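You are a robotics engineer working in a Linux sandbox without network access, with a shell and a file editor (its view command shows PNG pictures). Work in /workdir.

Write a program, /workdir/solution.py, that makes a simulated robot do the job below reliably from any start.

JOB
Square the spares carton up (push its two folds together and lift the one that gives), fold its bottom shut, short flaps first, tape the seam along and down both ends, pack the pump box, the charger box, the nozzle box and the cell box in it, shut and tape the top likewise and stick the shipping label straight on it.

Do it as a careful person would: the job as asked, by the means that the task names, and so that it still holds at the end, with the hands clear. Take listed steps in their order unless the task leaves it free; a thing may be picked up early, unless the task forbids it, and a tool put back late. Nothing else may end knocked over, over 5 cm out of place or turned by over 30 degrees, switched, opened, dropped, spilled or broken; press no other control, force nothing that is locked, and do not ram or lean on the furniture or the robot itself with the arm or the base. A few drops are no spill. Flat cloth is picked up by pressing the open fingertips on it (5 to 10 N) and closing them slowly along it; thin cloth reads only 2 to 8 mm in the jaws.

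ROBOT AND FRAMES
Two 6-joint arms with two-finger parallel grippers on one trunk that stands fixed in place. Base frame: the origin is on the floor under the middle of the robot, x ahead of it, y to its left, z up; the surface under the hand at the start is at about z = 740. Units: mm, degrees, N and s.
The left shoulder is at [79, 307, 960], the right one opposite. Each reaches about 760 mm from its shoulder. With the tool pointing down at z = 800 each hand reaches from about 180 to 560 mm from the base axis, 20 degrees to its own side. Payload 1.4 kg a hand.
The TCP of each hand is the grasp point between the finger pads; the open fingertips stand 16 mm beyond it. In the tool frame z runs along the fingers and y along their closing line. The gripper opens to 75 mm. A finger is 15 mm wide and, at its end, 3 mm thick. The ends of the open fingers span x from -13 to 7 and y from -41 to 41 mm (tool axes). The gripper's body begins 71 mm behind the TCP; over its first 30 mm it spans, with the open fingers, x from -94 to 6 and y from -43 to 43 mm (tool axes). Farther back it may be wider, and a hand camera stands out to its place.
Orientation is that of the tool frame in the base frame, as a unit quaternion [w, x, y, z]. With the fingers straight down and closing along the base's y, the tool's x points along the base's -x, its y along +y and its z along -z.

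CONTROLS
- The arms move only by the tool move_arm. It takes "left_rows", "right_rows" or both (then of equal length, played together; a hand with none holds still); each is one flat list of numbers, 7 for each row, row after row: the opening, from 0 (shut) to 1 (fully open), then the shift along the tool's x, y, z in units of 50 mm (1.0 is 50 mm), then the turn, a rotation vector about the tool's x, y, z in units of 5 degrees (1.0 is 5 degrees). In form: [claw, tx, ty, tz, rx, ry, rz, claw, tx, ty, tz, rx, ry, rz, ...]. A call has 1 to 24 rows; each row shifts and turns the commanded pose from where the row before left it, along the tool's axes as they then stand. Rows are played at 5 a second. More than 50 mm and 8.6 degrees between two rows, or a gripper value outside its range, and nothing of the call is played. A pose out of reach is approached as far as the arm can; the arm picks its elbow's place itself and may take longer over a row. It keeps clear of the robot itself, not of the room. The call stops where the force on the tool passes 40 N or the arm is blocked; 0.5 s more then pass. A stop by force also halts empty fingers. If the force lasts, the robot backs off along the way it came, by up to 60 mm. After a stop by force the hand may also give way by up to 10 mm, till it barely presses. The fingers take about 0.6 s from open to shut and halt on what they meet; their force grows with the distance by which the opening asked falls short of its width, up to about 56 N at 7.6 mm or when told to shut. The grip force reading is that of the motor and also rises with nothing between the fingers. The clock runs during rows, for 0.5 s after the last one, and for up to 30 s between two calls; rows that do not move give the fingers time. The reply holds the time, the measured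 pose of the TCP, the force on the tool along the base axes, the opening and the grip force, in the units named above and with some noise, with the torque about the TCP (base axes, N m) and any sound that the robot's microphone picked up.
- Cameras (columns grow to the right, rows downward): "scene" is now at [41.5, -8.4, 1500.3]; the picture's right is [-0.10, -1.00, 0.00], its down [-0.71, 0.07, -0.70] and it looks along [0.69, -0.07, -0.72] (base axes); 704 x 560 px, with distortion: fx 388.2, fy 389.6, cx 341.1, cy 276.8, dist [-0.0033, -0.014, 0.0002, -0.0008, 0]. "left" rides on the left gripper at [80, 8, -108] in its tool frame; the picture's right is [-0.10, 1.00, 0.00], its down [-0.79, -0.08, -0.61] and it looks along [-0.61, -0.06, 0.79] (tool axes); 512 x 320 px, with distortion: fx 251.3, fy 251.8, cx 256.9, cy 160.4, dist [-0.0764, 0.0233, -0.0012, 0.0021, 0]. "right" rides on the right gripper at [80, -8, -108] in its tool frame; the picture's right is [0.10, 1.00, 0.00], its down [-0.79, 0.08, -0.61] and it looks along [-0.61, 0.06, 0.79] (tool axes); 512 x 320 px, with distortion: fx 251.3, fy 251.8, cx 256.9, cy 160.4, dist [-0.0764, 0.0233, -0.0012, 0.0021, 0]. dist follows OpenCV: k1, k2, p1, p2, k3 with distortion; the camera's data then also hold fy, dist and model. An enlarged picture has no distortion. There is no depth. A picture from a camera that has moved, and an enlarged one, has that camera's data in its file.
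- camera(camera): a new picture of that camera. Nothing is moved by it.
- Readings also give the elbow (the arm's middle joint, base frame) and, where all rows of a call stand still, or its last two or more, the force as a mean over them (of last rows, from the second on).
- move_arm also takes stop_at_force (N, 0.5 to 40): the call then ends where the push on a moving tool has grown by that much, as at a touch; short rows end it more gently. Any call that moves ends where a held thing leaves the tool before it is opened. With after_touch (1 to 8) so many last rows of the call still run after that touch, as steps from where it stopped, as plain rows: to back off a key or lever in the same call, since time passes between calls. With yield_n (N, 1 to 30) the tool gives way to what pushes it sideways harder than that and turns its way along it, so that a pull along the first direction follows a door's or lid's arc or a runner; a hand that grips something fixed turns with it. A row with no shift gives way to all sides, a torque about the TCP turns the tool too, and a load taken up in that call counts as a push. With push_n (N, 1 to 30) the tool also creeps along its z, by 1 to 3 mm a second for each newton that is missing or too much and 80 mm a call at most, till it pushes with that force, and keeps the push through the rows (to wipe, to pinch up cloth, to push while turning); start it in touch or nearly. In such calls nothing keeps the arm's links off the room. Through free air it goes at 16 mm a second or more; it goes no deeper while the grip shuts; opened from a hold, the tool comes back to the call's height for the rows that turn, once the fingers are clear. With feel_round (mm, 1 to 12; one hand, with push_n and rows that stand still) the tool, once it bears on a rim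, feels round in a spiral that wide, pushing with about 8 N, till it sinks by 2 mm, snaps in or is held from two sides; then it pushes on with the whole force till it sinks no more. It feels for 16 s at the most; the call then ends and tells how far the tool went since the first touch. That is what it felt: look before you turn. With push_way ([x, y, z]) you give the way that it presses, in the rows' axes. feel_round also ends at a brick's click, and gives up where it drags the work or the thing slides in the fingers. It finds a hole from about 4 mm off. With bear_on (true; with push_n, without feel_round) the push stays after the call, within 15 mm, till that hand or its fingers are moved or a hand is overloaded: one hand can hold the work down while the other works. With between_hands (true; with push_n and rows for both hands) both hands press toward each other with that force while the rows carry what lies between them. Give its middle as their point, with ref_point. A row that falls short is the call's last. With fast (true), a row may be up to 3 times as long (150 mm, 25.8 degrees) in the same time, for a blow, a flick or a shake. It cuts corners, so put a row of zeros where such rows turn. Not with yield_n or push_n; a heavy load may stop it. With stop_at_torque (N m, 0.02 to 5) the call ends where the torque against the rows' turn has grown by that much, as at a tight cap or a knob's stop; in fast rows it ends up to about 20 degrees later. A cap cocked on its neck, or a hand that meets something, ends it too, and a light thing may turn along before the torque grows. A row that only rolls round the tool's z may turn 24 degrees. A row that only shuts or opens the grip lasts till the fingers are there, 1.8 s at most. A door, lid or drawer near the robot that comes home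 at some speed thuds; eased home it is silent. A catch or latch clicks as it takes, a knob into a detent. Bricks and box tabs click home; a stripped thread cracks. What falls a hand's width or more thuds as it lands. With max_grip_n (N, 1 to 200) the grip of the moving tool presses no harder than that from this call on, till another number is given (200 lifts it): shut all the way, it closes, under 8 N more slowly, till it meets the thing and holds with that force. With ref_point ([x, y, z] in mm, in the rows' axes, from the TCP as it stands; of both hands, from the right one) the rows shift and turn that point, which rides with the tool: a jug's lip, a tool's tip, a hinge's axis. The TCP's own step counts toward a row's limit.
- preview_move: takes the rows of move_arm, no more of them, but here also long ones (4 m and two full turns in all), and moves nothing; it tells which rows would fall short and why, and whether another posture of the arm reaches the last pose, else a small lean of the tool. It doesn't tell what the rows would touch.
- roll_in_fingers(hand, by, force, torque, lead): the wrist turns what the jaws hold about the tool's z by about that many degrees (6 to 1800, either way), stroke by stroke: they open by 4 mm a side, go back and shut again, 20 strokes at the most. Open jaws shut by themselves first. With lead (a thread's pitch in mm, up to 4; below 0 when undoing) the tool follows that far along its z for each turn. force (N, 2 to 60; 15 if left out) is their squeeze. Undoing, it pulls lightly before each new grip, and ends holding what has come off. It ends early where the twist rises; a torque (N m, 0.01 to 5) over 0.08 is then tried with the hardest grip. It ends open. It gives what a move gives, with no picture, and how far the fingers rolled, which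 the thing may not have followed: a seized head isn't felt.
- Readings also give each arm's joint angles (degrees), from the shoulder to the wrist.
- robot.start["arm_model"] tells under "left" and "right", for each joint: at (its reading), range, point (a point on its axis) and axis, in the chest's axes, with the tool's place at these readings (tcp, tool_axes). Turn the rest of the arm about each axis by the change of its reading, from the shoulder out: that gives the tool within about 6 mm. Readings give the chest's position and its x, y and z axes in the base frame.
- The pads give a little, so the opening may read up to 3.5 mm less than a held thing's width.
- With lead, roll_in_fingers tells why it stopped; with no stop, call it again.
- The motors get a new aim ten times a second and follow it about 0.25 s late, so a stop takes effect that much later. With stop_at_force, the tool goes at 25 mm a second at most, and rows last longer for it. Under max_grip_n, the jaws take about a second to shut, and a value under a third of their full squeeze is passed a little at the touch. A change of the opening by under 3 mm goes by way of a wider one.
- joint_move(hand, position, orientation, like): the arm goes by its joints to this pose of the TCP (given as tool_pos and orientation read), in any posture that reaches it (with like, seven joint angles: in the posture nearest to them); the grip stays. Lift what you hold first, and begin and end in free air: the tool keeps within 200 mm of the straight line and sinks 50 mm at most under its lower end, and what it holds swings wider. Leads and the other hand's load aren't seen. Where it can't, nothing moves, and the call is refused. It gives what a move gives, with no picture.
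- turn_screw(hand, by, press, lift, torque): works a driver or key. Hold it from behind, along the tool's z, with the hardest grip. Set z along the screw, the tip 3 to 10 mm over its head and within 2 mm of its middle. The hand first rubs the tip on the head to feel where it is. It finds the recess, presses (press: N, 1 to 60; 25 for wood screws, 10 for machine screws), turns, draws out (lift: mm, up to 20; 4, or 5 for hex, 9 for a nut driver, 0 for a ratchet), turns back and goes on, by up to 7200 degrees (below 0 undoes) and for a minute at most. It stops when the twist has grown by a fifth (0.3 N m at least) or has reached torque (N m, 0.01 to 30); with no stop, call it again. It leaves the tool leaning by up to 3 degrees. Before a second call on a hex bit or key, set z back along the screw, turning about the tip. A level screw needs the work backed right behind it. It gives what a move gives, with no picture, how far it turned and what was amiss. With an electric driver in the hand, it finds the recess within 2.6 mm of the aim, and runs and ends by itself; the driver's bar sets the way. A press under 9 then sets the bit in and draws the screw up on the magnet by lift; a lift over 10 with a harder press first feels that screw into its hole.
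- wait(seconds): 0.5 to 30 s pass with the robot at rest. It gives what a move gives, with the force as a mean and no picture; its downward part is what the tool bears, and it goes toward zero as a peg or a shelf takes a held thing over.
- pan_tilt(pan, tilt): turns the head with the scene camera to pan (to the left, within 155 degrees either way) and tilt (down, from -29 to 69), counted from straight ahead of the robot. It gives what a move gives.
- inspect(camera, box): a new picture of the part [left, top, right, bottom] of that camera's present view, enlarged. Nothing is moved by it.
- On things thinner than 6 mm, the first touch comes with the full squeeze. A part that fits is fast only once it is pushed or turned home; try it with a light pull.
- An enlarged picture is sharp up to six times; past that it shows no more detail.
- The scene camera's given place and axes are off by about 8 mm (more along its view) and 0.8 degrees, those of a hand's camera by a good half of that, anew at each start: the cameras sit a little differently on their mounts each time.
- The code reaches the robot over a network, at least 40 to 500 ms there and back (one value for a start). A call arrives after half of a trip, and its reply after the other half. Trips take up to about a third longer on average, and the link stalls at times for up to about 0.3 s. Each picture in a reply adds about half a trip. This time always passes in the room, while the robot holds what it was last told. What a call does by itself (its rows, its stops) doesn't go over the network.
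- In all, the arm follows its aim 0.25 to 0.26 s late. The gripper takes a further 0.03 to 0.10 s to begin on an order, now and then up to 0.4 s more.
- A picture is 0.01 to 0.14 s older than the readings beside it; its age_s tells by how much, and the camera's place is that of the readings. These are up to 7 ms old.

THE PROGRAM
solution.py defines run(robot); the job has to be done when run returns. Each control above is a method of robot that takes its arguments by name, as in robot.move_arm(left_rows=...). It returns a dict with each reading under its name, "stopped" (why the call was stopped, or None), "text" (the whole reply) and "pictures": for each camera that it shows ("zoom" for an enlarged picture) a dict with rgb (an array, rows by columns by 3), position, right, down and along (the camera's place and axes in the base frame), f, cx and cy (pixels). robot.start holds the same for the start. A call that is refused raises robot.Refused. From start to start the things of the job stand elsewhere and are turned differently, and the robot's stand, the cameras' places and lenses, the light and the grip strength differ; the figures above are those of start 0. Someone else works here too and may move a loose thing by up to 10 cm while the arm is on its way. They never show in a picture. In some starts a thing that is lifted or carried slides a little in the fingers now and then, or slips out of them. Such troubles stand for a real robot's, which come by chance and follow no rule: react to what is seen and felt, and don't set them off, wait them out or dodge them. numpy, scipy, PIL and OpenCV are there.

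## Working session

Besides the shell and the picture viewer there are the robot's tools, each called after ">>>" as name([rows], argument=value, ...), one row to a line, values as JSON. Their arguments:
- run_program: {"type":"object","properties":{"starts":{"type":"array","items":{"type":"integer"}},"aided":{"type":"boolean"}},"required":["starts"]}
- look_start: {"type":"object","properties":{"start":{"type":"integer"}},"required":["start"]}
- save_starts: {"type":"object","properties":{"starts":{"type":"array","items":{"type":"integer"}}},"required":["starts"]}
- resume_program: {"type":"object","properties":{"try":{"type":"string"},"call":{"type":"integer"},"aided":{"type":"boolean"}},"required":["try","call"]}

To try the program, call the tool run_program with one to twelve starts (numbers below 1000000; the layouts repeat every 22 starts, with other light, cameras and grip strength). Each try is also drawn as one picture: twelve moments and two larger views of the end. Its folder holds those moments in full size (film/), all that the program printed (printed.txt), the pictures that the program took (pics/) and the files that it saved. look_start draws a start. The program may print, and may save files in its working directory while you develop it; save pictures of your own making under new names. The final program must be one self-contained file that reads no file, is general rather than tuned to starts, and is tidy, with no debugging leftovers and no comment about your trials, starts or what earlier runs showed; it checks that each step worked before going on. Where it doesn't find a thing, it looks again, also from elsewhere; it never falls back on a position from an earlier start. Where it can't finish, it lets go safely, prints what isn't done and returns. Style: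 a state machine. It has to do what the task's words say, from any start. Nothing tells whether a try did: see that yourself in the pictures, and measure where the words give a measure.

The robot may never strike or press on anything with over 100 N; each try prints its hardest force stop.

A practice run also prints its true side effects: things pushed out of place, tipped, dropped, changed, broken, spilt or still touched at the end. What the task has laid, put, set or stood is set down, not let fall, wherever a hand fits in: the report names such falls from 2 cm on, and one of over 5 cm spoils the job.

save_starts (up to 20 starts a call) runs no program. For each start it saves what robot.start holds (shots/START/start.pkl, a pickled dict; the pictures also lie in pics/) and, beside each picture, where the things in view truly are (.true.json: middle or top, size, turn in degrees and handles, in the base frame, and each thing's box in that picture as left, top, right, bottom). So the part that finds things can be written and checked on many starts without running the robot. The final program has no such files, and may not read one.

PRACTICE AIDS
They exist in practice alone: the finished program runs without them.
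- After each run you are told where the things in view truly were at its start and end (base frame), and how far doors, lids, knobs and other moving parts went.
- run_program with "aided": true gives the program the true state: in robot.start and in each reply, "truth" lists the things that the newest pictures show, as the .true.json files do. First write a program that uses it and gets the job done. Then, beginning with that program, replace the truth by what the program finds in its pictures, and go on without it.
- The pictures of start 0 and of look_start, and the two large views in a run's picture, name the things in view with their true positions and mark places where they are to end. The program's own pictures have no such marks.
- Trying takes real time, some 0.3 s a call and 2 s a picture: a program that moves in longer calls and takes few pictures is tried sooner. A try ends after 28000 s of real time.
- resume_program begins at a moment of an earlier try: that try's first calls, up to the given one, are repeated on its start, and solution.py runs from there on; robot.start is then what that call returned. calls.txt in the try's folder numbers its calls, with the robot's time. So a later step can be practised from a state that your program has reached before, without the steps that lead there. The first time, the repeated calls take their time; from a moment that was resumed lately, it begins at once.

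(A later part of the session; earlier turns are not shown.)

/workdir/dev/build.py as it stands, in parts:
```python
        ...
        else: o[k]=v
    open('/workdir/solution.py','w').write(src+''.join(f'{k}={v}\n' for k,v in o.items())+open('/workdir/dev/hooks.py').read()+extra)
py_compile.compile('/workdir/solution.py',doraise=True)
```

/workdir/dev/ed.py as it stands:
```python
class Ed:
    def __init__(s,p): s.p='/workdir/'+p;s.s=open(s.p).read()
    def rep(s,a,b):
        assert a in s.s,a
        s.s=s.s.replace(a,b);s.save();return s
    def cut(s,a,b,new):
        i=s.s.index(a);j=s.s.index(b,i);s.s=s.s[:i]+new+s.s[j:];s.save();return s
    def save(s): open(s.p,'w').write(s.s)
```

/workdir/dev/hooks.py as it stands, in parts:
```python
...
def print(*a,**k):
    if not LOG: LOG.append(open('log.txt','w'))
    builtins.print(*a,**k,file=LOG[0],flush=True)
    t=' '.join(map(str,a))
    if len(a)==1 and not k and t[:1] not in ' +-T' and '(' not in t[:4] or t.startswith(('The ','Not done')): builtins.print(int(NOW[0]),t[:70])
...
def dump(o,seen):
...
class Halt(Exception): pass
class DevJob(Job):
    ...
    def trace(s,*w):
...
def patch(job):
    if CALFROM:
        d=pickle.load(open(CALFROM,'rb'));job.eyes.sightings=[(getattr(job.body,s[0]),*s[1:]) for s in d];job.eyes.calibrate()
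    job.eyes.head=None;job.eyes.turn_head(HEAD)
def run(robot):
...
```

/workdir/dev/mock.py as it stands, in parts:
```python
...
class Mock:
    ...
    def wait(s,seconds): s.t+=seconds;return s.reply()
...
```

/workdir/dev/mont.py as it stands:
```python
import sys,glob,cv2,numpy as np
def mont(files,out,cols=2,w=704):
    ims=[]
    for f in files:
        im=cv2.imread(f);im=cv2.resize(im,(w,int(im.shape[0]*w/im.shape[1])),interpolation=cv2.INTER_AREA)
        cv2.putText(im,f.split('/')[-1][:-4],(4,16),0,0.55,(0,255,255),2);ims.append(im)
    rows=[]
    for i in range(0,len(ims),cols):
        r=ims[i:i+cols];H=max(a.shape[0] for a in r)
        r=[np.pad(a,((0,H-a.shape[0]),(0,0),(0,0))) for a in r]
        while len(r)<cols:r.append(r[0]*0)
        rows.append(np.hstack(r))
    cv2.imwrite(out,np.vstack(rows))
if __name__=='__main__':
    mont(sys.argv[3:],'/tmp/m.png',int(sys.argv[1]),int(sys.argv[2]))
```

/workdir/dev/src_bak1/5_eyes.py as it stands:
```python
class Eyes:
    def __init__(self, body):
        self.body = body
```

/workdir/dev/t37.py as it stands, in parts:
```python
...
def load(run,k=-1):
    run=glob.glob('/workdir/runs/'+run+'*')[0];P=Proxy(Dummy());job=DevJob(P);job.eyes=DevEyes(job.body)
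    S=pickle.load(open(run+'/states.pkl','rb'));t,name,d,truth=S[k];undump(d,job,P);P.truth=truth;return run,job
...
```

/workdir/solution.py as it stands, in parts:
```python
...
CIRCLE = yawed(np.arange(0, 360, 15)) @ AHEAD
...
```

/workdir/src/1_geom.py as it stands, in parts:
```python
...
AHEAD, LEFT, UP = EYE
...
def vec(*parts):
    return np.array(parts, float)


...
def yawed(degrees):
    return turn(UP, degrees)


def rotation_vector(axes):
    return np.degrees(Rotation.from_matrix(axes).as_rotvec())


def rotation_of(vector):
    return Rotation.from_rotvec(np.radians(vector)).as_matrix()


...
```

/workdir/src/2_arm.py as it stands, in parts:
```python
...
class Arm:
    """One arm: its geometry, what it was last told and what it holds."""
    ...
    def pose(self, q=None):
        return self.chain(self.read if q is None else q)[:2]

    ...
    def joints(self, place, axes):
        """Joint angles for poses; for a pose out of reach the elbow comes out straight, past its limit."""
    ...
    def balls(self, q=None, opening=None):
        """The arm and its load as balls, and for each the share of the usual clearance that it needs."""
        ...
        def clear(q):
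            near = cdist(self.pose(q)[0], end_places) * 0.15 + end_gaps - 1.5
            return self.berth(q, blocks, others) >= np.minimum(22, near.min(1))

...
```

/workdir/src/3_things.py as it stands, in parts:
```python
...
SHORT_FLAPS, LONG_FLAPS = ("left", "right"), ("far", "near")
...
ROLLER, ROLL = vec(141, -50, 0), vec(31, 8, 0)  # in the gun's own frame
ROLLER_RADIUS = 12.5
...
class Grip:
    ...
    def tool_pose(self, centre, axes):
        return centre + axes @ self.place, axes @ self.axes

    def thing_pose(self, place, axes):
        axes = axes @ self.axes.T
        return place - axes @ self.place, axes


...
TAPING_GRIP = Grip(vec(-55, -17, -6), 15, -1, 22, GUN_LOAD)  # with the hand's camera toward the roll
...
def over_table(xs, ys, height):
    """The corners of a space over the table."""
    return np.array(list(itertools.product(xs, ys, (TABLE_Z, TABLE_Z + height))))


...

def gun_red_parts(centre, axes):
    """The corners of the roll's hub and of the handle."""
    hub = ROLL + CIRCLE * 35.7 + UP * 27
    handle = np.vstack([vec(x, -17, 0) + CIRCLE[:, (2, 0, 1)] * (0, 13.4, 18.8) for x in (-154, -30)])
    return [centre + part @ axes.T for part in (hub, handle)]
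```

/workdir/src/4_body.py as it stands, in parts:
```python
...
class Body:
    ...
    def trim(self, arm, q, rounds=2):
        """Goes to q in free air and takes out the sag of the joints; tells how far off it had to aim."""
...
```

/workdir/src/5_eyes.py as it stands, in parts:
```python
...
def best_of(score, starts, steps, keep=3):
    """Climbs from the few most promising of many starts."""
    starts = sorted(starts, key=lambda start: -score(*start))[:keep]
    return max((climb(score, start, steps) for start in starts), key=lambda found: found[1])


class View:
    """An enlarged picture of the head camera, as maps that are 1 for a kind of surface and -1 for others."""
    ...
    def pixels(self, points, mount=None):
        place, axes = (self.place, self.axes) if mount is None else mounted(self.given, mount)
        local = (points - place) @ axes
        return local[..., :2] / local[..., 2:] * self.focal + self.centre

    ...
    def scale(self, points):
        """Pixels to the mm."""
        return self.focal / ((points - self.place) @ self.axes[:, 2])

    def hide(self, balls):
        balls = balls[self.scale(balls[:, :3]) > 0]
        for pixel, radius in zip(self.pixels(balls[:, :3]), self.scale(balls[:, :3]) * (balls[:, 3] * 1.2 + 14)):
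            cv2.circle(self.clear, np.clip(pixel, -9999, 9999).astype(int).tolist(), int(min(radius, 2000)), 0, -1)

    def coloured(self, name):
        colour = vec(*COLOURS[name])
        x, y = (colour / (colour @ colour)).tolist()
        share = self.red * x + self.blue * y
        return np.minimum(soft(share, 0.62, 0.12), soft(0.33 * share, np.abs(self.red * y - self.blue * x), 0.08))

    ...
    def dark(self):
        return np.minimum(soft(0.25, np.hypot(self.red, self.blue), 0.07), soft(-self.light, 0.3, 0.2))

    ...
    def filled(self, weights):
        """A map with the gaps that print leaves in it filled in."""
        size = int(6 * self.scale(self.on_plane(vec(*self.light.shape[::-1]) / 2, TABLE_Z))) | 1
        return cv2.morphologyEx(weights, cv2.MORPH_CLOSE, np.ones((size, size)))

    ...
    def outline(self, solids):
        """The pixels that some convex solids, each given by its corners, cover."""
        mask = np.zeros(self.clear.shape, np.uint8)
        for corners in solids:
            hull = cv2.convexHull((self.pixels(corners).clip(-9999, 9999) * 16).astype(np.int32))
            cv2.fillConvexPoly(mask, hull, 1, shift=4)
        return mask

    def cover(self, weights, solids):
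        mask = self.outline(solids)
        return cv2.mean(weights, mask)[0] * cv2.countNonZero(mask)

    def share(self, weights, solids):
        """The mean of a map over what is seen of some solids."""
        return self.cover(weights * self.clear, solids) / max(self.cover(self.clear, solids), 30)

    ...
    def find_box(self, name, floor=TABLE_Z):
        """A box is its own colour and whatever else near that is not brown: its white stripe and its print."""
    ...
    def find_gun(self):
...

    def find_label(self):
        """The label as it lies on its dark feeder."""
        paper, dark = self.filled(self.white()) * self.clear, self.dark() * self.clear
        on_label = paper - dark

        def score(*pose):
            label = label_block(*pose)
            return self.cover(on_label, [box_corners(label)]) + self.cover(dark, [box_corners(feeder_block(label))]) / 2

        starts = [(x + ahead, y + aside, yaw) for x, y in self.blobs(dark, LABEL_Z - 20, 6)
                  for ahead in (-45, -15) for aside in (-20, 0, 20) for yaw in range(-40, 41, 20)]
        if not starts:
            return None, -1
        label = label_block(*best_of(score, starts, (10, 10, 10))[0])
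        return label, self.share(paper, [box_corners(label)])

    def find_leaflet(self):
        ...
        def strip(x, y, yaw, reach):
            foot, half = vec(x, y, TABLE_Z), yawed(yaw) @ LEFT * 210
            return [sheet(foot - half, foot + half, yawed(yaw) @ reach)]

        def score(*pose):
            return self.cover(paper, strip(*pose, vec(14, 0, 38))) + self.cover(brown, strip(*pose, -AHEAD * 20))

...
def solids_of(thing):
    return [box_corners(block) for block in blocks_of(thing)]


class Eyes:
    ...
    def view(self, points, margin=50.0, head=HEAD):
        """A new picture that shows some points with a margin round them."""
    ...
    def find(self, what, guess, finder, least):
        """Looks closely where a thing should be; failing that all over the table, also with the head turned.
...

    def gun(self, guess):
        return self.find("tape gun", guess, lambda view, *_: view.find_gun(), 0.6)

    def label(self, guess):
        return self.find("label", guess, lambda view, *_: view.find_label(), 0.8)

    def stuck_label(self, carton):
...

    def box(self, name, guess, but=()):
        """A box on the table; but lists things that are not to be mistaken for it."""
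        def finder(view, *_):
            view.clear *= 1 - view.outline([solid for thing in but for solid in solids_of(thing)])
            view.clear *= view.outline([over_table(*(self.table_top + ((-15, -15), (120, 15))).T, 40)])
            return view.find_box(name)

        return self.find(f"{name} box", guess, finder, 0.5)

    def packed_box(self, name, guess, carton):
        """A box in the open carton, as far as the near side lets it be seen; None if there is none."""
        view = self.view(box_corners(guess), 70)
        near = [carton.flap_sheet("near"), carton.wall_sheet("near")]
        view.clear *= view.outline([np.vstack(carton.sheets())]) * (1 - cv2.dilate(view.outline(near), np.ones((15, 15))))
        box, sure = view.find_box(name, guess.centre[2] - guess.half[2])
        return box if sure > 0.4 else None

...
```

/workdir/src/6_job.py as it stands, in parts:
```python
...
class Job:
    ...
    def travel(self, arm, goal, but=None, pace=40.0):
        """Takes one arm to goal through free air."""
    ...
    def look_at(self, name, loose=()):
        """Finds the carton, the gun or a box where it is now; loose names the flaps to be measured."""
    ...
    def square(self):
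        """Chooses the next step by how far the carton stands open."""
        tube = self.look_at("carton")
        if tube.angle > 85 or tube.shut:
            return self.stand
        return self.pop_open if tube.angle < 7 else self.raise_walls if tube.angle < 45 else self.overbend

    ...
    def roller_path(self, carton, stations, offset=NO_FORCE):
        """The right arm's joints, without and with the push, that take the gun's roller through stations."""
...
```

View /tmp/m.png

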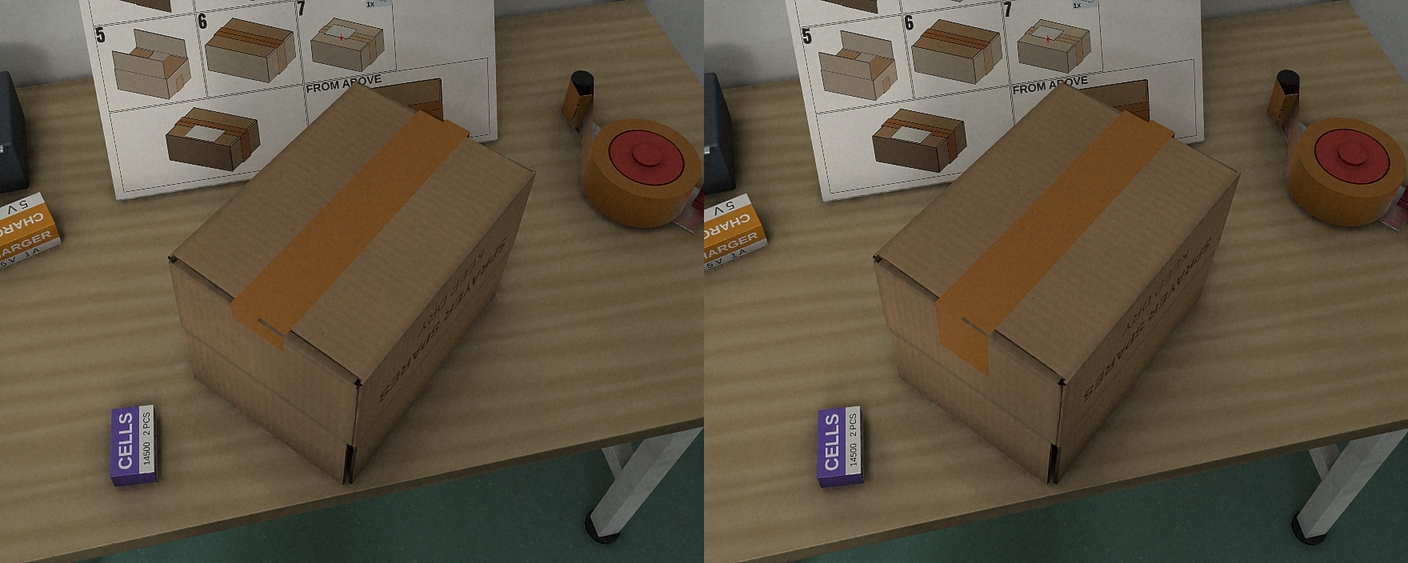

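```bash
cd /workdir; grep -n "" runs/077_start6/log.txt | sed -n '/== fetch_gun/,$p' | cut -c1-150 | sed 's/\(rip\)\(rip\|, rip\|, ri\|ri\|r\)*/rip../' | head -40; grep "cal " runs/077_start6/log.txt runs/077_start10/log.txt | cut -c1-330
```

```text
156:== fetch_gun 833
157:red[559 -489 0]     grip.. gun 21.8 r[ 0.1  0.3 -0.4] [363.0, -205.0, 876.0] y-50 t90 fbf=51.2 rbf=92.2
158:    load gun r[-0.3  0.  -0.8] [363.0, -205.0, 876.0] y-50 t90 fbf=51.2 rbf=92.2
159:== fetch_gun 862
160:red[512 -519 41]     grip.. gun 21.8 r[-0.6  0.6  0. ] [363.0, -205.0, 876.0] y-50 t90 fbf=51.2 rbf=92.2
161:== tape 874
162:  see carton [ 422.8 -151.9] yaw 39.7 l 86 r 93 f 53 n 51 err [-7 -3  0 -2  1  0  0]
163:  plan tape l 0.03 (-48,61)-(-48,61)
164:  plan anchor l 0.65 (-101,33)-(-101,33)
165:  plan  l 0.03 (-48,61)-(-48,61)
166:  see carton [ 422.5 -150.9] yaw 39.1 l 86 r 93 f 90 n 90 err [-2 -4 -1 -4  1  0  0]
167:  gun true-model [12.3 -0.   5. ] {'yaw': 119.0, 'tilt': 94, 'handles': [[609.0, -372.0, 1085.0]]} model 128.45617366395103 90.38639592893932
168:    roll [   0.8 -159.4  -48. ] t -25 F [-0.8  0.  -0.7] d [12.3 -0.   5. ]  [358.0, -203.0, 877.0] y-5
169:    roll [  -3.  -121.7  -45.1] t -28 F [-1.3  4.6 -1.5] d [10.8 -4.8  6.9] rip.. [355.0, -199.0, 877.0] y-5
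170:    roll [  -3.4 -119.8  -28.7] t -28 F [-1.9  4.   0.1] d [10.6 -4.1  6. ] rip.. [354.0, -198.0, 878.0] y-5
171:    roll [  -4.5 -118.4   -3.9] t -29 F [-0.6  4.2 -0.1] d [10.6 -4.4  5.7] rip.. [354.0, -198.0, 878.0] y-5
172:    roll [  -5.2 -114.6   12.4] t -29 F [-0.5  1.7 -0.9] d [10.5 -2.8  5.1] rip.. [355.0, -199.0, 877.0] y-5
173:    roll [  -2.1 -116.7   18.7] t -22 F [-1.3 -0.2 -0.2] d [10.4 -1.6  4.8] rip.. [355.0, -200.0, 877.0] y-5
174:    roll [   2.  -117.2   17.2] t -10 F [-1.3 -0.1  0. ] d [ 9.1 -0.1  4.8] rip.. [356.0, -200.0, 877.0] y-5
175:    roll [ -23.8 -130.8  -27.5] t 1 F [-0.5  2.2 -0.5] d [ 8.8 -0.1  5. ] rip.. [357.0, -202.0, 877.0] y-5
176:    roll [ -21.8 -123.1  -22.9] t 4 F [-0.3  4.7 -0.8] d [ 8.7 -0.9  5.7] rip.. [355.0, -197.0, 878.0] y-5
177:    roll [ -24.1 -116.7  -21. ] t 7 F [ 0.   6.4 -0.8] d [ 8.2 -2.5  5.8] rip.. [350.0, -196.0, 877.0] y-5
178:  plan  l 0.65 (-101,33)-(-101,33)
179:  missing ['pump', 'carton']
180:tape: the pump is no longer where it was
181:== tape 949
182:  missing ['pump', 'carton']
183:  see carton [300.2 -85.9] yaw 27.4 l 86 r 93 f 90 n 90 err [-16   4  -1  -4   1   0   0]
184:pum(-5 -5 -1)   see carton [286.7 -91.5] yaw 34.2 l 86 r 93 f 99 n 94 err [-30  -1   6  -4   1   9   4]
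185:  plan tape l 0.02 (-63,68)-(-63,68)
186:  plan anchor l 0.54 (-108,33)-(-108,33)
187:  plan  l 0.02 (-63,68)-(-63,68)
188:tape: the carton is not to be seen
189:== tape 992
190:  see carton [285.7 -91. ] yaw 33.7 l 86 r 93 f 99 n 94 err [-31   1   7  -4   1   9   4]
191:  plan tape l 0.02 (-63,68)-(-63,68)
192:  plan anchor l 0.61 (-108,33)-(-108,33)
193:  plan  l 0.02 (-63,68)-(-63,68)
194:tape: the carton is not to be seen
195:== tape 1034
runs/077_start6/log.txt:+++++0.9++++1.2++++++++++++++++0.9+++ cal 26 [ 1.  -5.3  2.9  0.5  0.6 -0.1]
runs/077_start6/log.txt:T0.7TTTTTTT cal 34 [ 1.4 -8.3  2.6  0.2  0.5 -0.2] [-8.4  1.5 -0.6] [0.  0.1] [ 0.4  0.1 -0.1 -1.7 -1.1 -0.4] [ 1.1  0.9 -2.5] [-0.1 -0.3] [-0.3  0.5  0.1  1.6  0.6 -2.8]
runs/077_start10/log.txt:++0.8+++0.9++0.6++++++0.6+0.9+++++++++-+++0.9+-+ cal 27 [ 3.   1.7  6.3 -0.2  0.4  0.1]
runs/077_start10/log.txt:TTTTTTT0.8T cal 35 [ 5.4 -1.4  6.7 -0.6  0.1  0.2] [-1.3  7.7 -0.7] [0.5 0. ] [-0.5  0.1  0.   0.4 -1.9  1.2] [-0.2 -0.6 -0.2] [-0.1 -0.2] [-0.2  0.6  0.   0.9 -0.5  2.7]
```

```bash
cd /workdir; export OMP_NUM_THREADS=1 OPENBLAS_NUM_THREADS=1; python3 - <<'E'
import sys;sys.path.insert(0,'dev')
from ed import Ed
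e=Ed('src/5_eyes.py')
e.rep("self.cover(brown, strip(*pose, -AHEAD * 20))","self.cover(brown, strip(*pose, -AHEAD * 45))")
e.rep('''    def gun(self, guess):
        return self.find("tape gun", guess, lambda view, *_: view.find_gun(), 0.6)

    def label(self, guess):
        return self.find("label", guess, lambda view, *_: view.find_label(), 0.8)
''','''    def on_table(self, what, guess, finder, least, but=()):
        """Finds a small thing on the table; but lists things that are not to be mistaken for it."""
        def find_there(view, *_):
            view.clear *= 1 - view.outline([solid for thing in but for solid in solids_of(thing)])
            view.clear *= view.outline([over_table(*(self.table_top + ((-40, -20), (130, 20))).T, 80)])
            return finder(view)

        return self.find(what, guess, find_there, least)

    def gun(self, guess):
        return self.on_table("tape gun", guess, View.find_gun, 0.6)

    def label(self, guess):
        return self.on_table("label", guess, View.find_label, 0.8)
''')
e.cut('''    def box(self, name, guess, but=()):''','''    def packed_box''','''    def box(self, name, guess, but=()):
        return self.on_table(f"{name} box", guess, lambda view: view.find_box(name), 0.5, but)

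''')
e=Ed('dev/hooks.py')
e.rep("    job.eyes.head=None;","    if job.eyes.table_top is None: job.eyes.table_top=job.table\n    job.eyes.head=None;")
E
cat > dev/x_roller.py <<'E'

def hover(s):
    right=s.right;carton=s.look_at('carton',LONG_FLAPS)
    def shot(st):
        q=s.roller_path(carton,[st])[0][0];s.travel(right,q);s.body.trim(right,q);s.body.wait(.5)
        o,G=TAPING_GRIP.thing_pose(*right.pose())
        v=s.eyes.view(np.array([o+G@ROLLER,o+G@ROLL]),60);s.trace('gun')
        pickle.dump((s.body.robot.last['pictures'],o,G,s.eyes.mount,s.eyes.tone,v.__dict__,s.body.robot.truth['red tape gun']),open('hover_%06.1f.pkl'%s.body.robot.t,'wb'))
    shot((-160,70,0,0,0));shot((-160,70,-25,0,0));shot((-160,70,15,0,0))
    raise Halt()
DevJob.hover=hover
E
python3 dev/build.py at=077_start6:tape:0 STATE=hover x=x_roller.py
```

```text
resume 077_start6 call 472 874.4 874.4
```

>>> resume_program(try="077_start6", call=472, aided=true)

```text
start 6: the program ran to its end; ended at 906 s after 26 calls; force stops 0; side effects: sp gun is still touched; picture: runs/079_start6/film.png
truly, at the start (base frame, mm): spares carton middle [518.0, -122.0, 742.0], turned -94.0 degrees; pump box middle [439.0, 80.0, 757.0], turned 39.0 degrees; spares carton inside top [474.0, -120.0, 828.0], turned -94.0 degrees; charger box middle [633.0, 194.0, 757.0], turned -26.0 degrees; nozzle box middle [587.0, 93.0, 754.0], turned 65.0 degrees; cell box middle [483.0, 203.0, 751.0], turned 35.0 degrees; shipping label middle [745.0, 181.0, 815.0], turned -97.0 degrees; spares carton left bottom flap middle [431.0, -82.0, 749.0], turned to 0.0 degrees (shut 90.0, open 0.0); spares carton front bottom flap middle [425.0, -116.0, 742.0], turned to 0.0 degrees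 (shut 90.0, open 0.0); folded teal t-shirt middle [407.0, 446.0, 769.0], turned -89.0 degrees; folded teal t-shirt middle [415.0, 437.0, 749.0], turned -91.0 degrees; spares carton back bottom flap middle [414.0, -286.0, 752.0], turned to 0.0 degrees (shut 90.0, open 0.0); spares carton left wall middle [521.0, -87.0, 749.0], turned to 2.0 degrees (shut 90.0, open 0.0); spares carton back wall middle [508.0, -292.0, 752.0], turned to 178.0 degrees (shut 90.0, open 0.0); spares carton left top flap middle [610.0, -93.0, 749.0], turned to 0.0 degrees (shut 90.0, open 0.0); spares carton front top flap middle [612.0, -128.0, 742.0], turned to 0.0 degrees (shut 90.0, open 0.0)
truly, at the end (base frame, mm): spares carton middle [356.0, -199.0, 876.0], turned -50.0 degrees; pump box middle [439.0, 80.0, 757.0], turned 39.0 degrees; charger box middle [633.0, 194.0, 757.0], turned -26.0 degrees; nozzle box middle [587.0, 93.0, 754.0], turned 65.0 degrees; cell box middle [483.0, 203.0, 751.0], turned 35.0 degrees; shipping label middle [745.0, 181.0, 815.0], turned -97.0 degrees; red tape gun middle [537.0, -275.0, 1153.0], turned -35.0 degrees; spares carton right bottom flap middle [473.0, -204.0, 921.0], turned to 92.7 degrees (shut 90.0, open 0.0); spares carton back bottom flap middle [464.0, -110.0, 954.0], turned to 52.2 degrees (shut 90.0, open 0.0); spares carton front bottom flap middle [381.0, -177.0, 954.0], turned to 51.1 degrees (shut 90.0, open 0.0); spares carton left bottom flap middle [372.0, -83.0, 925.0], turned to 88.0 degrees (shut 90.0, open 0.0); spares carton back wall middle [490.0, -89.0, 876.0], turned to 90.5 degrees (shut 90.0, open 0.0); folded teal t-shirt middle [407.0, 446.0, 769.0], turned -89.0 degrees; spares carton right top flap middle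 [500.0, -237.0, 787.0], turned to 0.6 degrees (shut 90.0, open 0.0); spares carton left wall middle [345.0, -50.0, 876.0], turned to 89.5 degrees (shut 90.0, open 0.0); folded teal t-shirt middle [415.0, 437.0, 749.0], turned -91.0 degrees
truly, parts that move: spares carton left bottom flap turns from 90 (shut) to 0 (open) degrees: 0 at the start, 0 to 152.1 on the way, 88 at the end; spares carton front bottom flap turns from 90 (shut) to 0 (open) degrees: 0 at the start, -1.5 to 88.4 on the way, 51.1 at the end; spares carton back bottom flap turns from 90 (shut) to 0 (open) degrees: 0 at the start, -1.7 to 90.3 on the way, 52.2 at the end; spares carton left wall turns from 90 (shut) to 0 (open) degrees: 2 at the start, 2 to 135 on the way, 89.5 at the end; spares carton back wall turns from 90 (shut) to 0 (open) degrees: 178 at the start, 45 to 178 on the way, 90.5 at the end; spares carton left top flap turns from 90 (shut) to 0 (open) degrees: 0 at the start, 0 to 2.2 on the way, 1.2 at the end; spares carton front top flap turns from 90 (shut) to 0 (open) degrees: 0 at the start, -0.8 to 0.8 on the way, 0.5 at the end; spares carton back top flap turns from 90 (shut) to 0 (open) degrees: 0 at the start, 0 to 1.8 on the way, 0.6 at the end
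905 HALT
```

```bash
cd /workdir; export OMP_NUM_THREADS=1 OPENBLAS_NUM_THREADS=1; cat runs/079_start6/log.txt | cut -c1-200; cat > dev/t54.py <<'E'
import sys,glob,pickle
exec(''.join(open(f).read() for f in sorted(glob.glob('/workdir/src/[0-9]*.py'))))
from PIL import Image
ims=[]
for f in sys.argv[1:]:
    P,o,G,mount,tone,vd,t=pickle.load(open(f,'rb'));v=View.__new__(View);v.__dict__=vd
    import os;d=os.path.dirname(f);z=sorted(glob.glob(d+'/pics/*_zoom.png'))
    im=None
    for k in z:
        import json;j=json.load(open(k[:-4]+'.json'))
        if abs(j['f']-v.focal)<.2 and abs(j['cx']-v.centre[0])<.2: im=np.array(Image.open(k).convert('RGB'))
    for c,r,h in((ROLLER,12.5,25),(ROLL,54,24)):
        for s in(-1,1):
            p=v.pixels(o+(c+CIRCLE*r+UP*h*s)@G.T);cv2.polylines(im,[p.astype(np.int32)],True,(0,255,255),1)
    ims.append(im)
Image.fromarray(np.hstack(ims)).save('/tmp/m.png')
E
python3 dev/t54.py runs/079_start6/hover_*.pkl && echo ok
```

```text
resume 874.4 876.5 tape
== hover 876   see carton [ 422.7 -151.7] yaw 39.6 l 86 r 93 f 52 n 51 err [-7 -2  0 -2  1  0  0]
  gun true-model [9.8 2.7 4.7] {'yaw': 36.0, 'tilt': 95, 'handles': [[545.0, -295.0, 1242.0]]} model -2.586192031623351 90.93163316796362
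  gun true-model [11.7 -3.1  3. ] {'yaw': 138.0, 'tilt': 79, 'handles': [[616.0, -374.0, 1059.0]]} model 142.57247062556655 76.99924777892423
  gun true-model [8.3 3.8 4.4] {'yaw': -35.0, 'tilt': 94, 'handles': [[506.0, -248.0, 1238.0]]} model -48.41309895370464 90.5793773819327
HALT
ok
```

View /tmp/m.png

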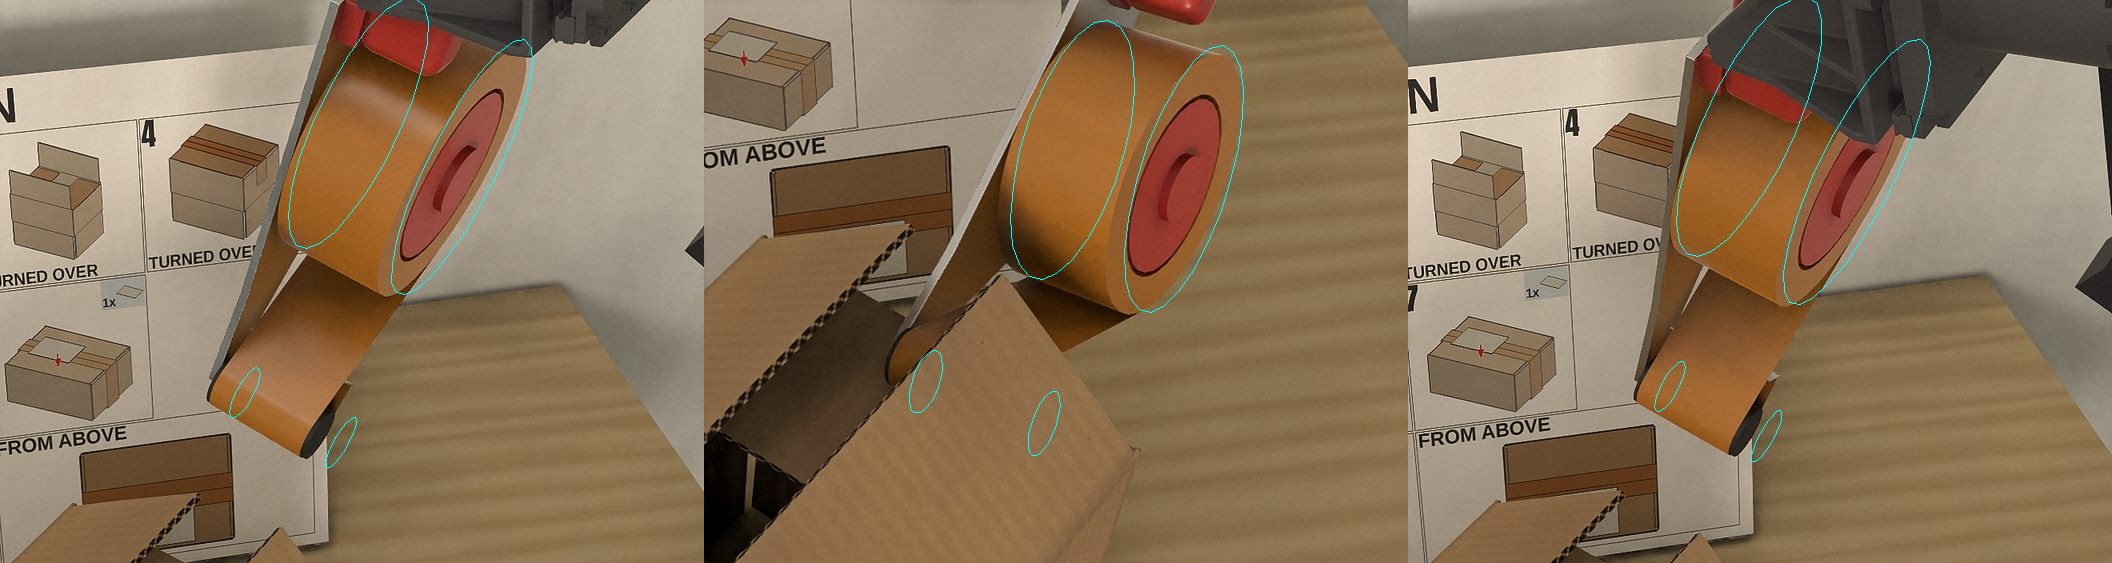

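```bash
cd /workdir; export OMP_NUM_THREADS=1 OPENBLAS_NUM_THREADS=1; awk '$2>1138 && $2<1160' runs/077_start10/calls.txt | cut -c1-150 | head -5;  sed -n 238,255p runs/077_start10/log.txt | cut -c1-75; python3 - <<'E'
import sys;sys.path.insert(0,'dev')
from ed import Ed
e=Ed('src/3_things.py')
e.rep('''def gun_red_parts''','''def gun_tape_parts(centre, axes):
    """The corners of the roll, of the tape between it and the roller, of the roller, and of the roller's black end."""
    ribbon = np.array([(77.8, 34.9, 0), (130.2, -56.2, 0)])
    parts = [np.vstack([part - UP * 24, part + UP * 24]) for part in (ROLL + CIRCLE * 54, ribbon, ROLLER + CIRCLE * 13)]
    return [centre + part @ axes.T for part in parts + [ROLLER + CIRCLE * ROLLER_RADIUS + UP * 26]]


def gun_red_parts''')
e=Ed('src/5_eyes.py')
e.rep('''    def find_label(self):''','''    def find_held_gun(self, centre, axes):
        """The pose of the gun in the hand, which may be shifted and turned about the grip from the one given."""
        red, black = self.coloured("gun") * self.clear, self.dark() * self.clear
        tape = np.maximum(self.filled(np.maximum(self.coloured("tape"), red)), -0.8) * self.clear
        pivot, area = centre + axes @ TAPING_GRIP.place, self.scale(centre) ** 2

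        def pose(*numbers):
            turned = rotation_of(vec(*numbers[3:]))
            return pivot + numbers[:3] + turned @ (centre - pivot), turned @ axes

        def score(*numbers):
            *orange, end = gun_tape_parts(*pose(*numbers))
            fit = self.cover(tape, orange) + self.cover(black - tape, [end]) + self.cover(red, gun_red_parts(*pose(*numbers))[:1])
            return fit / area - np.square(numbers) @ vec(2, 2, 2, 3, 3, 3)

        starts = [(0, 0, 0, *(axes @ (0, y, z))) for y in range(-15, 16, 5) for z in range(-15, 16, 5)]
        found = pose(*best_of(score, starts, (4, 4, 4, 3, 3, 3), 2)[0])
        return found, self.share(tape, gun_tape_parts(*found)[1:3])

    def find_label(self):''')
E
cat > dev/t55.py <<'E'
import sys,glob,pickle,os,json,time
exec(''.join(open(f).read() for f in sorted(glob.glob('/workdir/src/[0-9]*.py'))))
from PIL import Image
np.set_printoptions(precision=1,suppress=True)
ims=[]
for f in sys.argv[1:]:
    P,o,G,mount,tone,vd,t=pickle.load(open(f,'rb'));v=View.__new__(View);v.__dict__=vd;v.clear[:]=1
    A=Arm('right');v.hide(A.balls(A.joints(*TAPING_GRIP.tool_pose(o,G)),22)[0])
    for k in sorted(glob.glob(os.path.dirname(f)+'/pics/*_zoom.png')):
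        j=json.load(open(k[:-4]+'.json'))
        if abs(j['f']-v.focal)<.2 and abs(j['cx']-v.centre[0])<.2: im=np.array(Image.open(k).convert('RGB'))
    t0=time.time();(c,R),s=v.find_held_gun(o,G);ax=yawed(39.6)
    print('%.1fs sure %.2f'%(time.time()-t0,s),'centre',(c-o)@ax,'true',(t['centre']-o)@ax,'roller',(c+R@ROLLER-o-G@ROLLER)@ax,'rot',rotation_vector(R@G.T)@ax,'handle err',(c+R@vec(-93,-17,0)-t['handles'][0])@ax)
    im=(im*(0.6+0.4*v.clear[...,None])).astype(np.uint8)
    for part in gun_tape_parts(c,R)+gun_red_parts(c,R)[:1]: cv2.polylines(im,[cv2.convexHull(v.pixels(part).astype(np.int32))],True,(0,255,255),1)
    ims.append(np.vstack([im,np.dstack([v.coloured('gun'),v.coloured('tape'),v.dark()]).clip(0,1)*255]).astype(np.uint8)[::2,::2])
Image.fromarray(np.hstack(ims)).save('/tmp/m.png')
E
python3 dev/t55.py runs/079_start6/hover_*.pkl
```

```text
541 1139.3 s move_arm
542 1140.9 s move_arm
543 1142.7 s move_arm
544 1144.7 s move_arm
545 1146.7 s move_arm
    anchor 0 l[ -0.8   0.3 -16.4] r[-0.5  0.4 -6.4] [382.0, -214.0, 876.0] 
    roll [-3.6 -7.   5.1] t -1 F [-0.7  0.7 -6.7] d [ 0.1 -1.5  4.9] riprip
    roll [-1.1 27.   6.9] t 4 F [-1.   0.6 -6.7] d [ 0.5 -1.9  3.8] ripripr
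    roll [ 2.2 60.   8.3] t 14 F [-1.3  1.  -6.5] d [ 0.5 -2.6  3.5] riprip
    roll [ 6.2 96.5 11. ] t 29 F [-0.7  0.7 -6.9] d [ 0.6 -2.8  1. ] riprip
    roll [ -7.8 131.1 -26.9] t 41 F [-1.8  1.3 -0.2] d [ 2.1 -1.  -1.3] rip
    roll [  2.5 148.6 -11.7] t 46 F [-1.1  0.9  1.3] d [ 2.1 -0.9 -1.3] rip
    roll [  2.5 144.8  -9.8] t 52 F [-0.8  0.5  0.1] d [ 3.1 -0.9 -1.3] rip
    roll [  3.5 142.6 -15.7] t 53 F [-1.2  0.8  0.6] d [ 3.  -1.4 -1.7] rip
    roll [ -6.8 124.  -12.6] t 56 F [ 0.8 -4.3 -0.7] d [ 2.7  1.4 -1.6] rip
    roll [ -6.5 123.7 -30.9] t 55 F [ 0.1 -4.  -1.1] d [ 3.4  1.  -1.8] rip
    roll [ -6.2 124.1 -49. ] t 55 F [ 0.2 -4.2 -1.1] d [ 3.2  0.9 -1.9] rip
    roll [ -4.8 123.4 -50.3] t 48 F [-0.9 -2.3  0.1] d [ 3.4  0.7 -1. ] rip
    roll [ -0.5 126.  -49.4] t 37 F [-2.3 -0.7  1. ] d [ 2.   1.5 -1.4] rip
    roll [  5.3 130.5 -48.1] t 27 F [-3.6  0.5  2.1] d [ 1.8  1.3 -0.5] rip
    roll [  1.5 148.4 -45.7] t 30 F [-1.1  0.5  0.9] d [ 2.2 -1.6 -0.7] rip
    roll [  2.8 167.9  -0.9] t 30 F [-1.7  0.8  0.9] d [ 1.6 -1.1 -1.3] rip
    roll [  5.  159.   58.9] t 20 F [-1.8  0.8  1.2] d [-0.8  1.   0.3] rip
0.5s sure 0.33 centre [ 5.9 -1.3 -1.3] true [9.8 2.8 4.7] roller [13.5 -2.8 -1.4] rot [-0.7 -3.4  1. ] handle err [-3.8 -2.4 -7.8]
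0.6s sure -0.31 centre [ 3.7  2.4 -2.7] true [11.7 -3.   3. ] roller [13.2  5.4  3.9] rot [ 2.7 -0.4 -3.7] handle err [ -6.5   1.8 -10.5]
0.8s sure 0.62 centre [ 4.1  0.  -0.8] true [8.3 3.8 4.4] roller [10.6 -0.3 -0.6] rot [-0.1 -2.5  0.6] handle err [-2.5 -2.4 -5.6]
```

View /tmp/m.png

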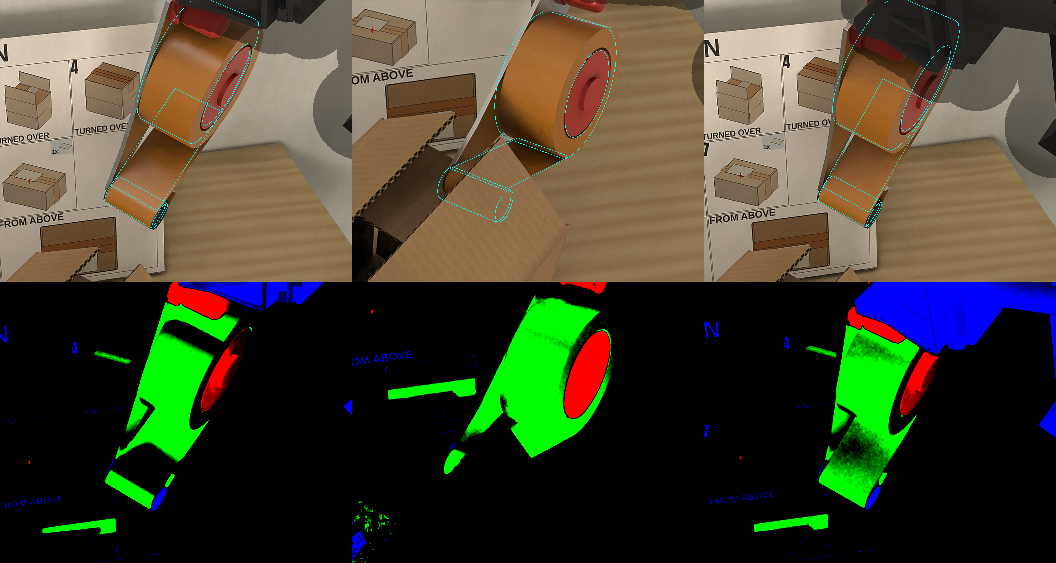

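```bash
cd /workdir; export OMP_NUM_THREADS=1 OPENBLAS_NUM_THREADS=1; sed -i 's/tape = np.maximum(self.filled(np.maximum(self.coloured("tape"), red)), -0.8) \* self.clear/tape = self.filled(soft(self.red, 0.28, 0.04)) * self.clear/' src/5_eyes.py; python3 dev/t55.py runs/079_start6/hover_*.pkl; awk '$2>1576 && $2<1640' runs/077_start10/calls.txt | tr '\n' ';' | sed 's/ s move_arm//g'; sed -n 305,308p runs/077_start10/log.txt | cut -c1-200; ls runs/077_start10/ | grep -v see_; ls runs/077_start10/pics | tail -70 | grep png | tr '\n' ' ' | cut -c1-300
```

```text
0.5s sure 0.90 centre [ 5.2  0.1 -1.9] true [9.8 2.8 4.7] roller [13.3 -2.8 -2.5] rot [-1.1 -3.  -0.7] handle err [-3.4 -0.2 -8.5]
0.5s sure -0.30 centre [ 1.4  3.8 -0.2] true [11.7 -3.   3. ] roller [15.7  9.7 16.7] rot [ 6.8 -0.1 -5.7] handle err [-10.9  -1.8 -12.8]
0.5s sure 0.96 centre [ 3.7  0.5 -1.1] true [8.3 3.8 4.4] roller [10.6  0.  -0.9] rot [-0.2 -2.6 -0.4] handle err [-2.3 -1.9 -5.9]
734 1576.4;735 1576.7 s inspect;736 1577.2 s inspect;737 1578.2 s inspect;738 1584.9;739 1587.9;740 1588.2 s inspect;741 1590.4;742 1591.8;743 1593.2;744 1596.5;745 1598.5;746 1604.3;747 1604.6 s inspect;748 1608.2;749 1610.0;750 1611.4;751 1612.9;752 1615.7;753 1616.9;754 1618.9;755 1620.7;756 1625.2;757 1626.2 s joint_move;758 1628.8;759 1634.5;760 1634.9 s inspect;761 1635.4 s inspect;762 1636.5 s inspect;763 1637.6 s inspect;764 1638.8 s inspect;765 1639.9 s inspect;pum(-5 4 -0)   plan ferry l 0.84 (0,89)-(0,89)
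    grip pump 34.8 tcp [426.2 230.8 768.2] box-in-tool [-7.1 -5.7 11.2] dyaw 0.1 tilt 0 F [-0.1  0.3 -0.8] 
    load pump tcp [344.9 142.5 796.3] box-in-tool [-8.6  2.  12.3] dyaw 0.7 tilt 1 F [ 0.2  0.3 -1.2] 
== pack 1576
calls.txt
film
film.png
log.txt
pics
printed.txt
solution.py
states.pkl
878_zoom.png 881_scene.png 882_zoom.png 883_zoom.png 884_zoom.png 887_scene.png 888_zoom.png 889_zoom.png 890_zoom.png 891_zoom.png 892_zoom.png 893_zoom.png 896_scene.png 897_zoom.png 898_zoom.png 899_zoom.png 902_scene.png 903_zoom.png 904_zoom.png 905_zoom.png 908_scene.png 909_zoom.png 910_zoom.
```

```bash
cd /workdir; ls runs/077_start10/pics | grep -E '^7[3-6].*png' | tr '\n' ' '; python3 dev/mont.py 3 600 runs/077_start10/pics/74[0-9]_zoom.png runs/077_start10/pics/761_zoom.png
```

```text
733_zoom.png 734_zoom.png 737_zoom.png 739_zoom.png 758_zoom.png 759_zoom.png 760_zoom.png 761_zoom.png 764_zoom.png 766_zoom.png [ WARN:0@0.010] global loadsave.cpp:275 findDecoder imread_('runs/077_start10/pics/74[0-9]_zoom.png'): can't open/read file: check file path/integrity
Traceback (most recent call last):
  File "/workdir/dev/mont.py", line 15, in <module>
    mont(sys.argv[3:],'/tmp/m.png',int(sys.argv[1]),int(sys.argv[2]))
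    ~~~~^^^^^^^^^^^^^^^^^^^^^^^^^^^^^^^^^^^^^^^^^^^^^^^^^^^^^^^^^^^^^
  File "/workdir/dev/mont.py", line 5, in mont
    im=cv2.imread(f);im=cv2.resize(im,(w,int(im.shape[0]*w/im.shape[1])),interpolation=cv2.INTER_AREA)
                                             ^^^^^^^^
AttributeError: 'NoneType' object has no attribute 'shape'
```

```bash
cd /workdir; ls runs/077_start10/pics | grep -E '^7[6-9].*png' | tr '\n' ' '; grep -c inspect runs/077_start10/calls.txt; python3 - <<'E'
import glob,os
fs=sorted(glob.glob('/workdir/runs/077_start10/pics/*_zoom.png'))
calls=[l.split() for l in open('/workdir/runs/077_start10/calls.txt') if 'inspect' in l]
print(len(fs),len(calls))
sel=[f for f,c in zip(fs,calls) if 1576<float(c[1])<1636];print(sel)
os.system('python3 /workdir/dev/mont.py 4 500 '+' '.join(sel))
E
```

```text
760_zoom.png 761_zoom.png 764_zoom.png 766_zoom.png 784_zoom.png 785_zoom.png 786_zoom.png 788_zoom.png 794_zoom.png 799_zoom.png 262
262 262
['/workdir/runs/077_start10/pics/799_zoom.png', '/workdir/runs/077_start10/pics/800_zoom.png', '/workdir/runs/077_start10/pics/801_zoom.png', '/workdir/runs/077_start10/pics/804_zoom.png', '/workdir/runs/077_start10/pics/811_zoom.png', '/workdir/runs/077_start10/pics/825_zoom.png', '/workdir/runs/077_start10/pics/826_zoom.png']
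```

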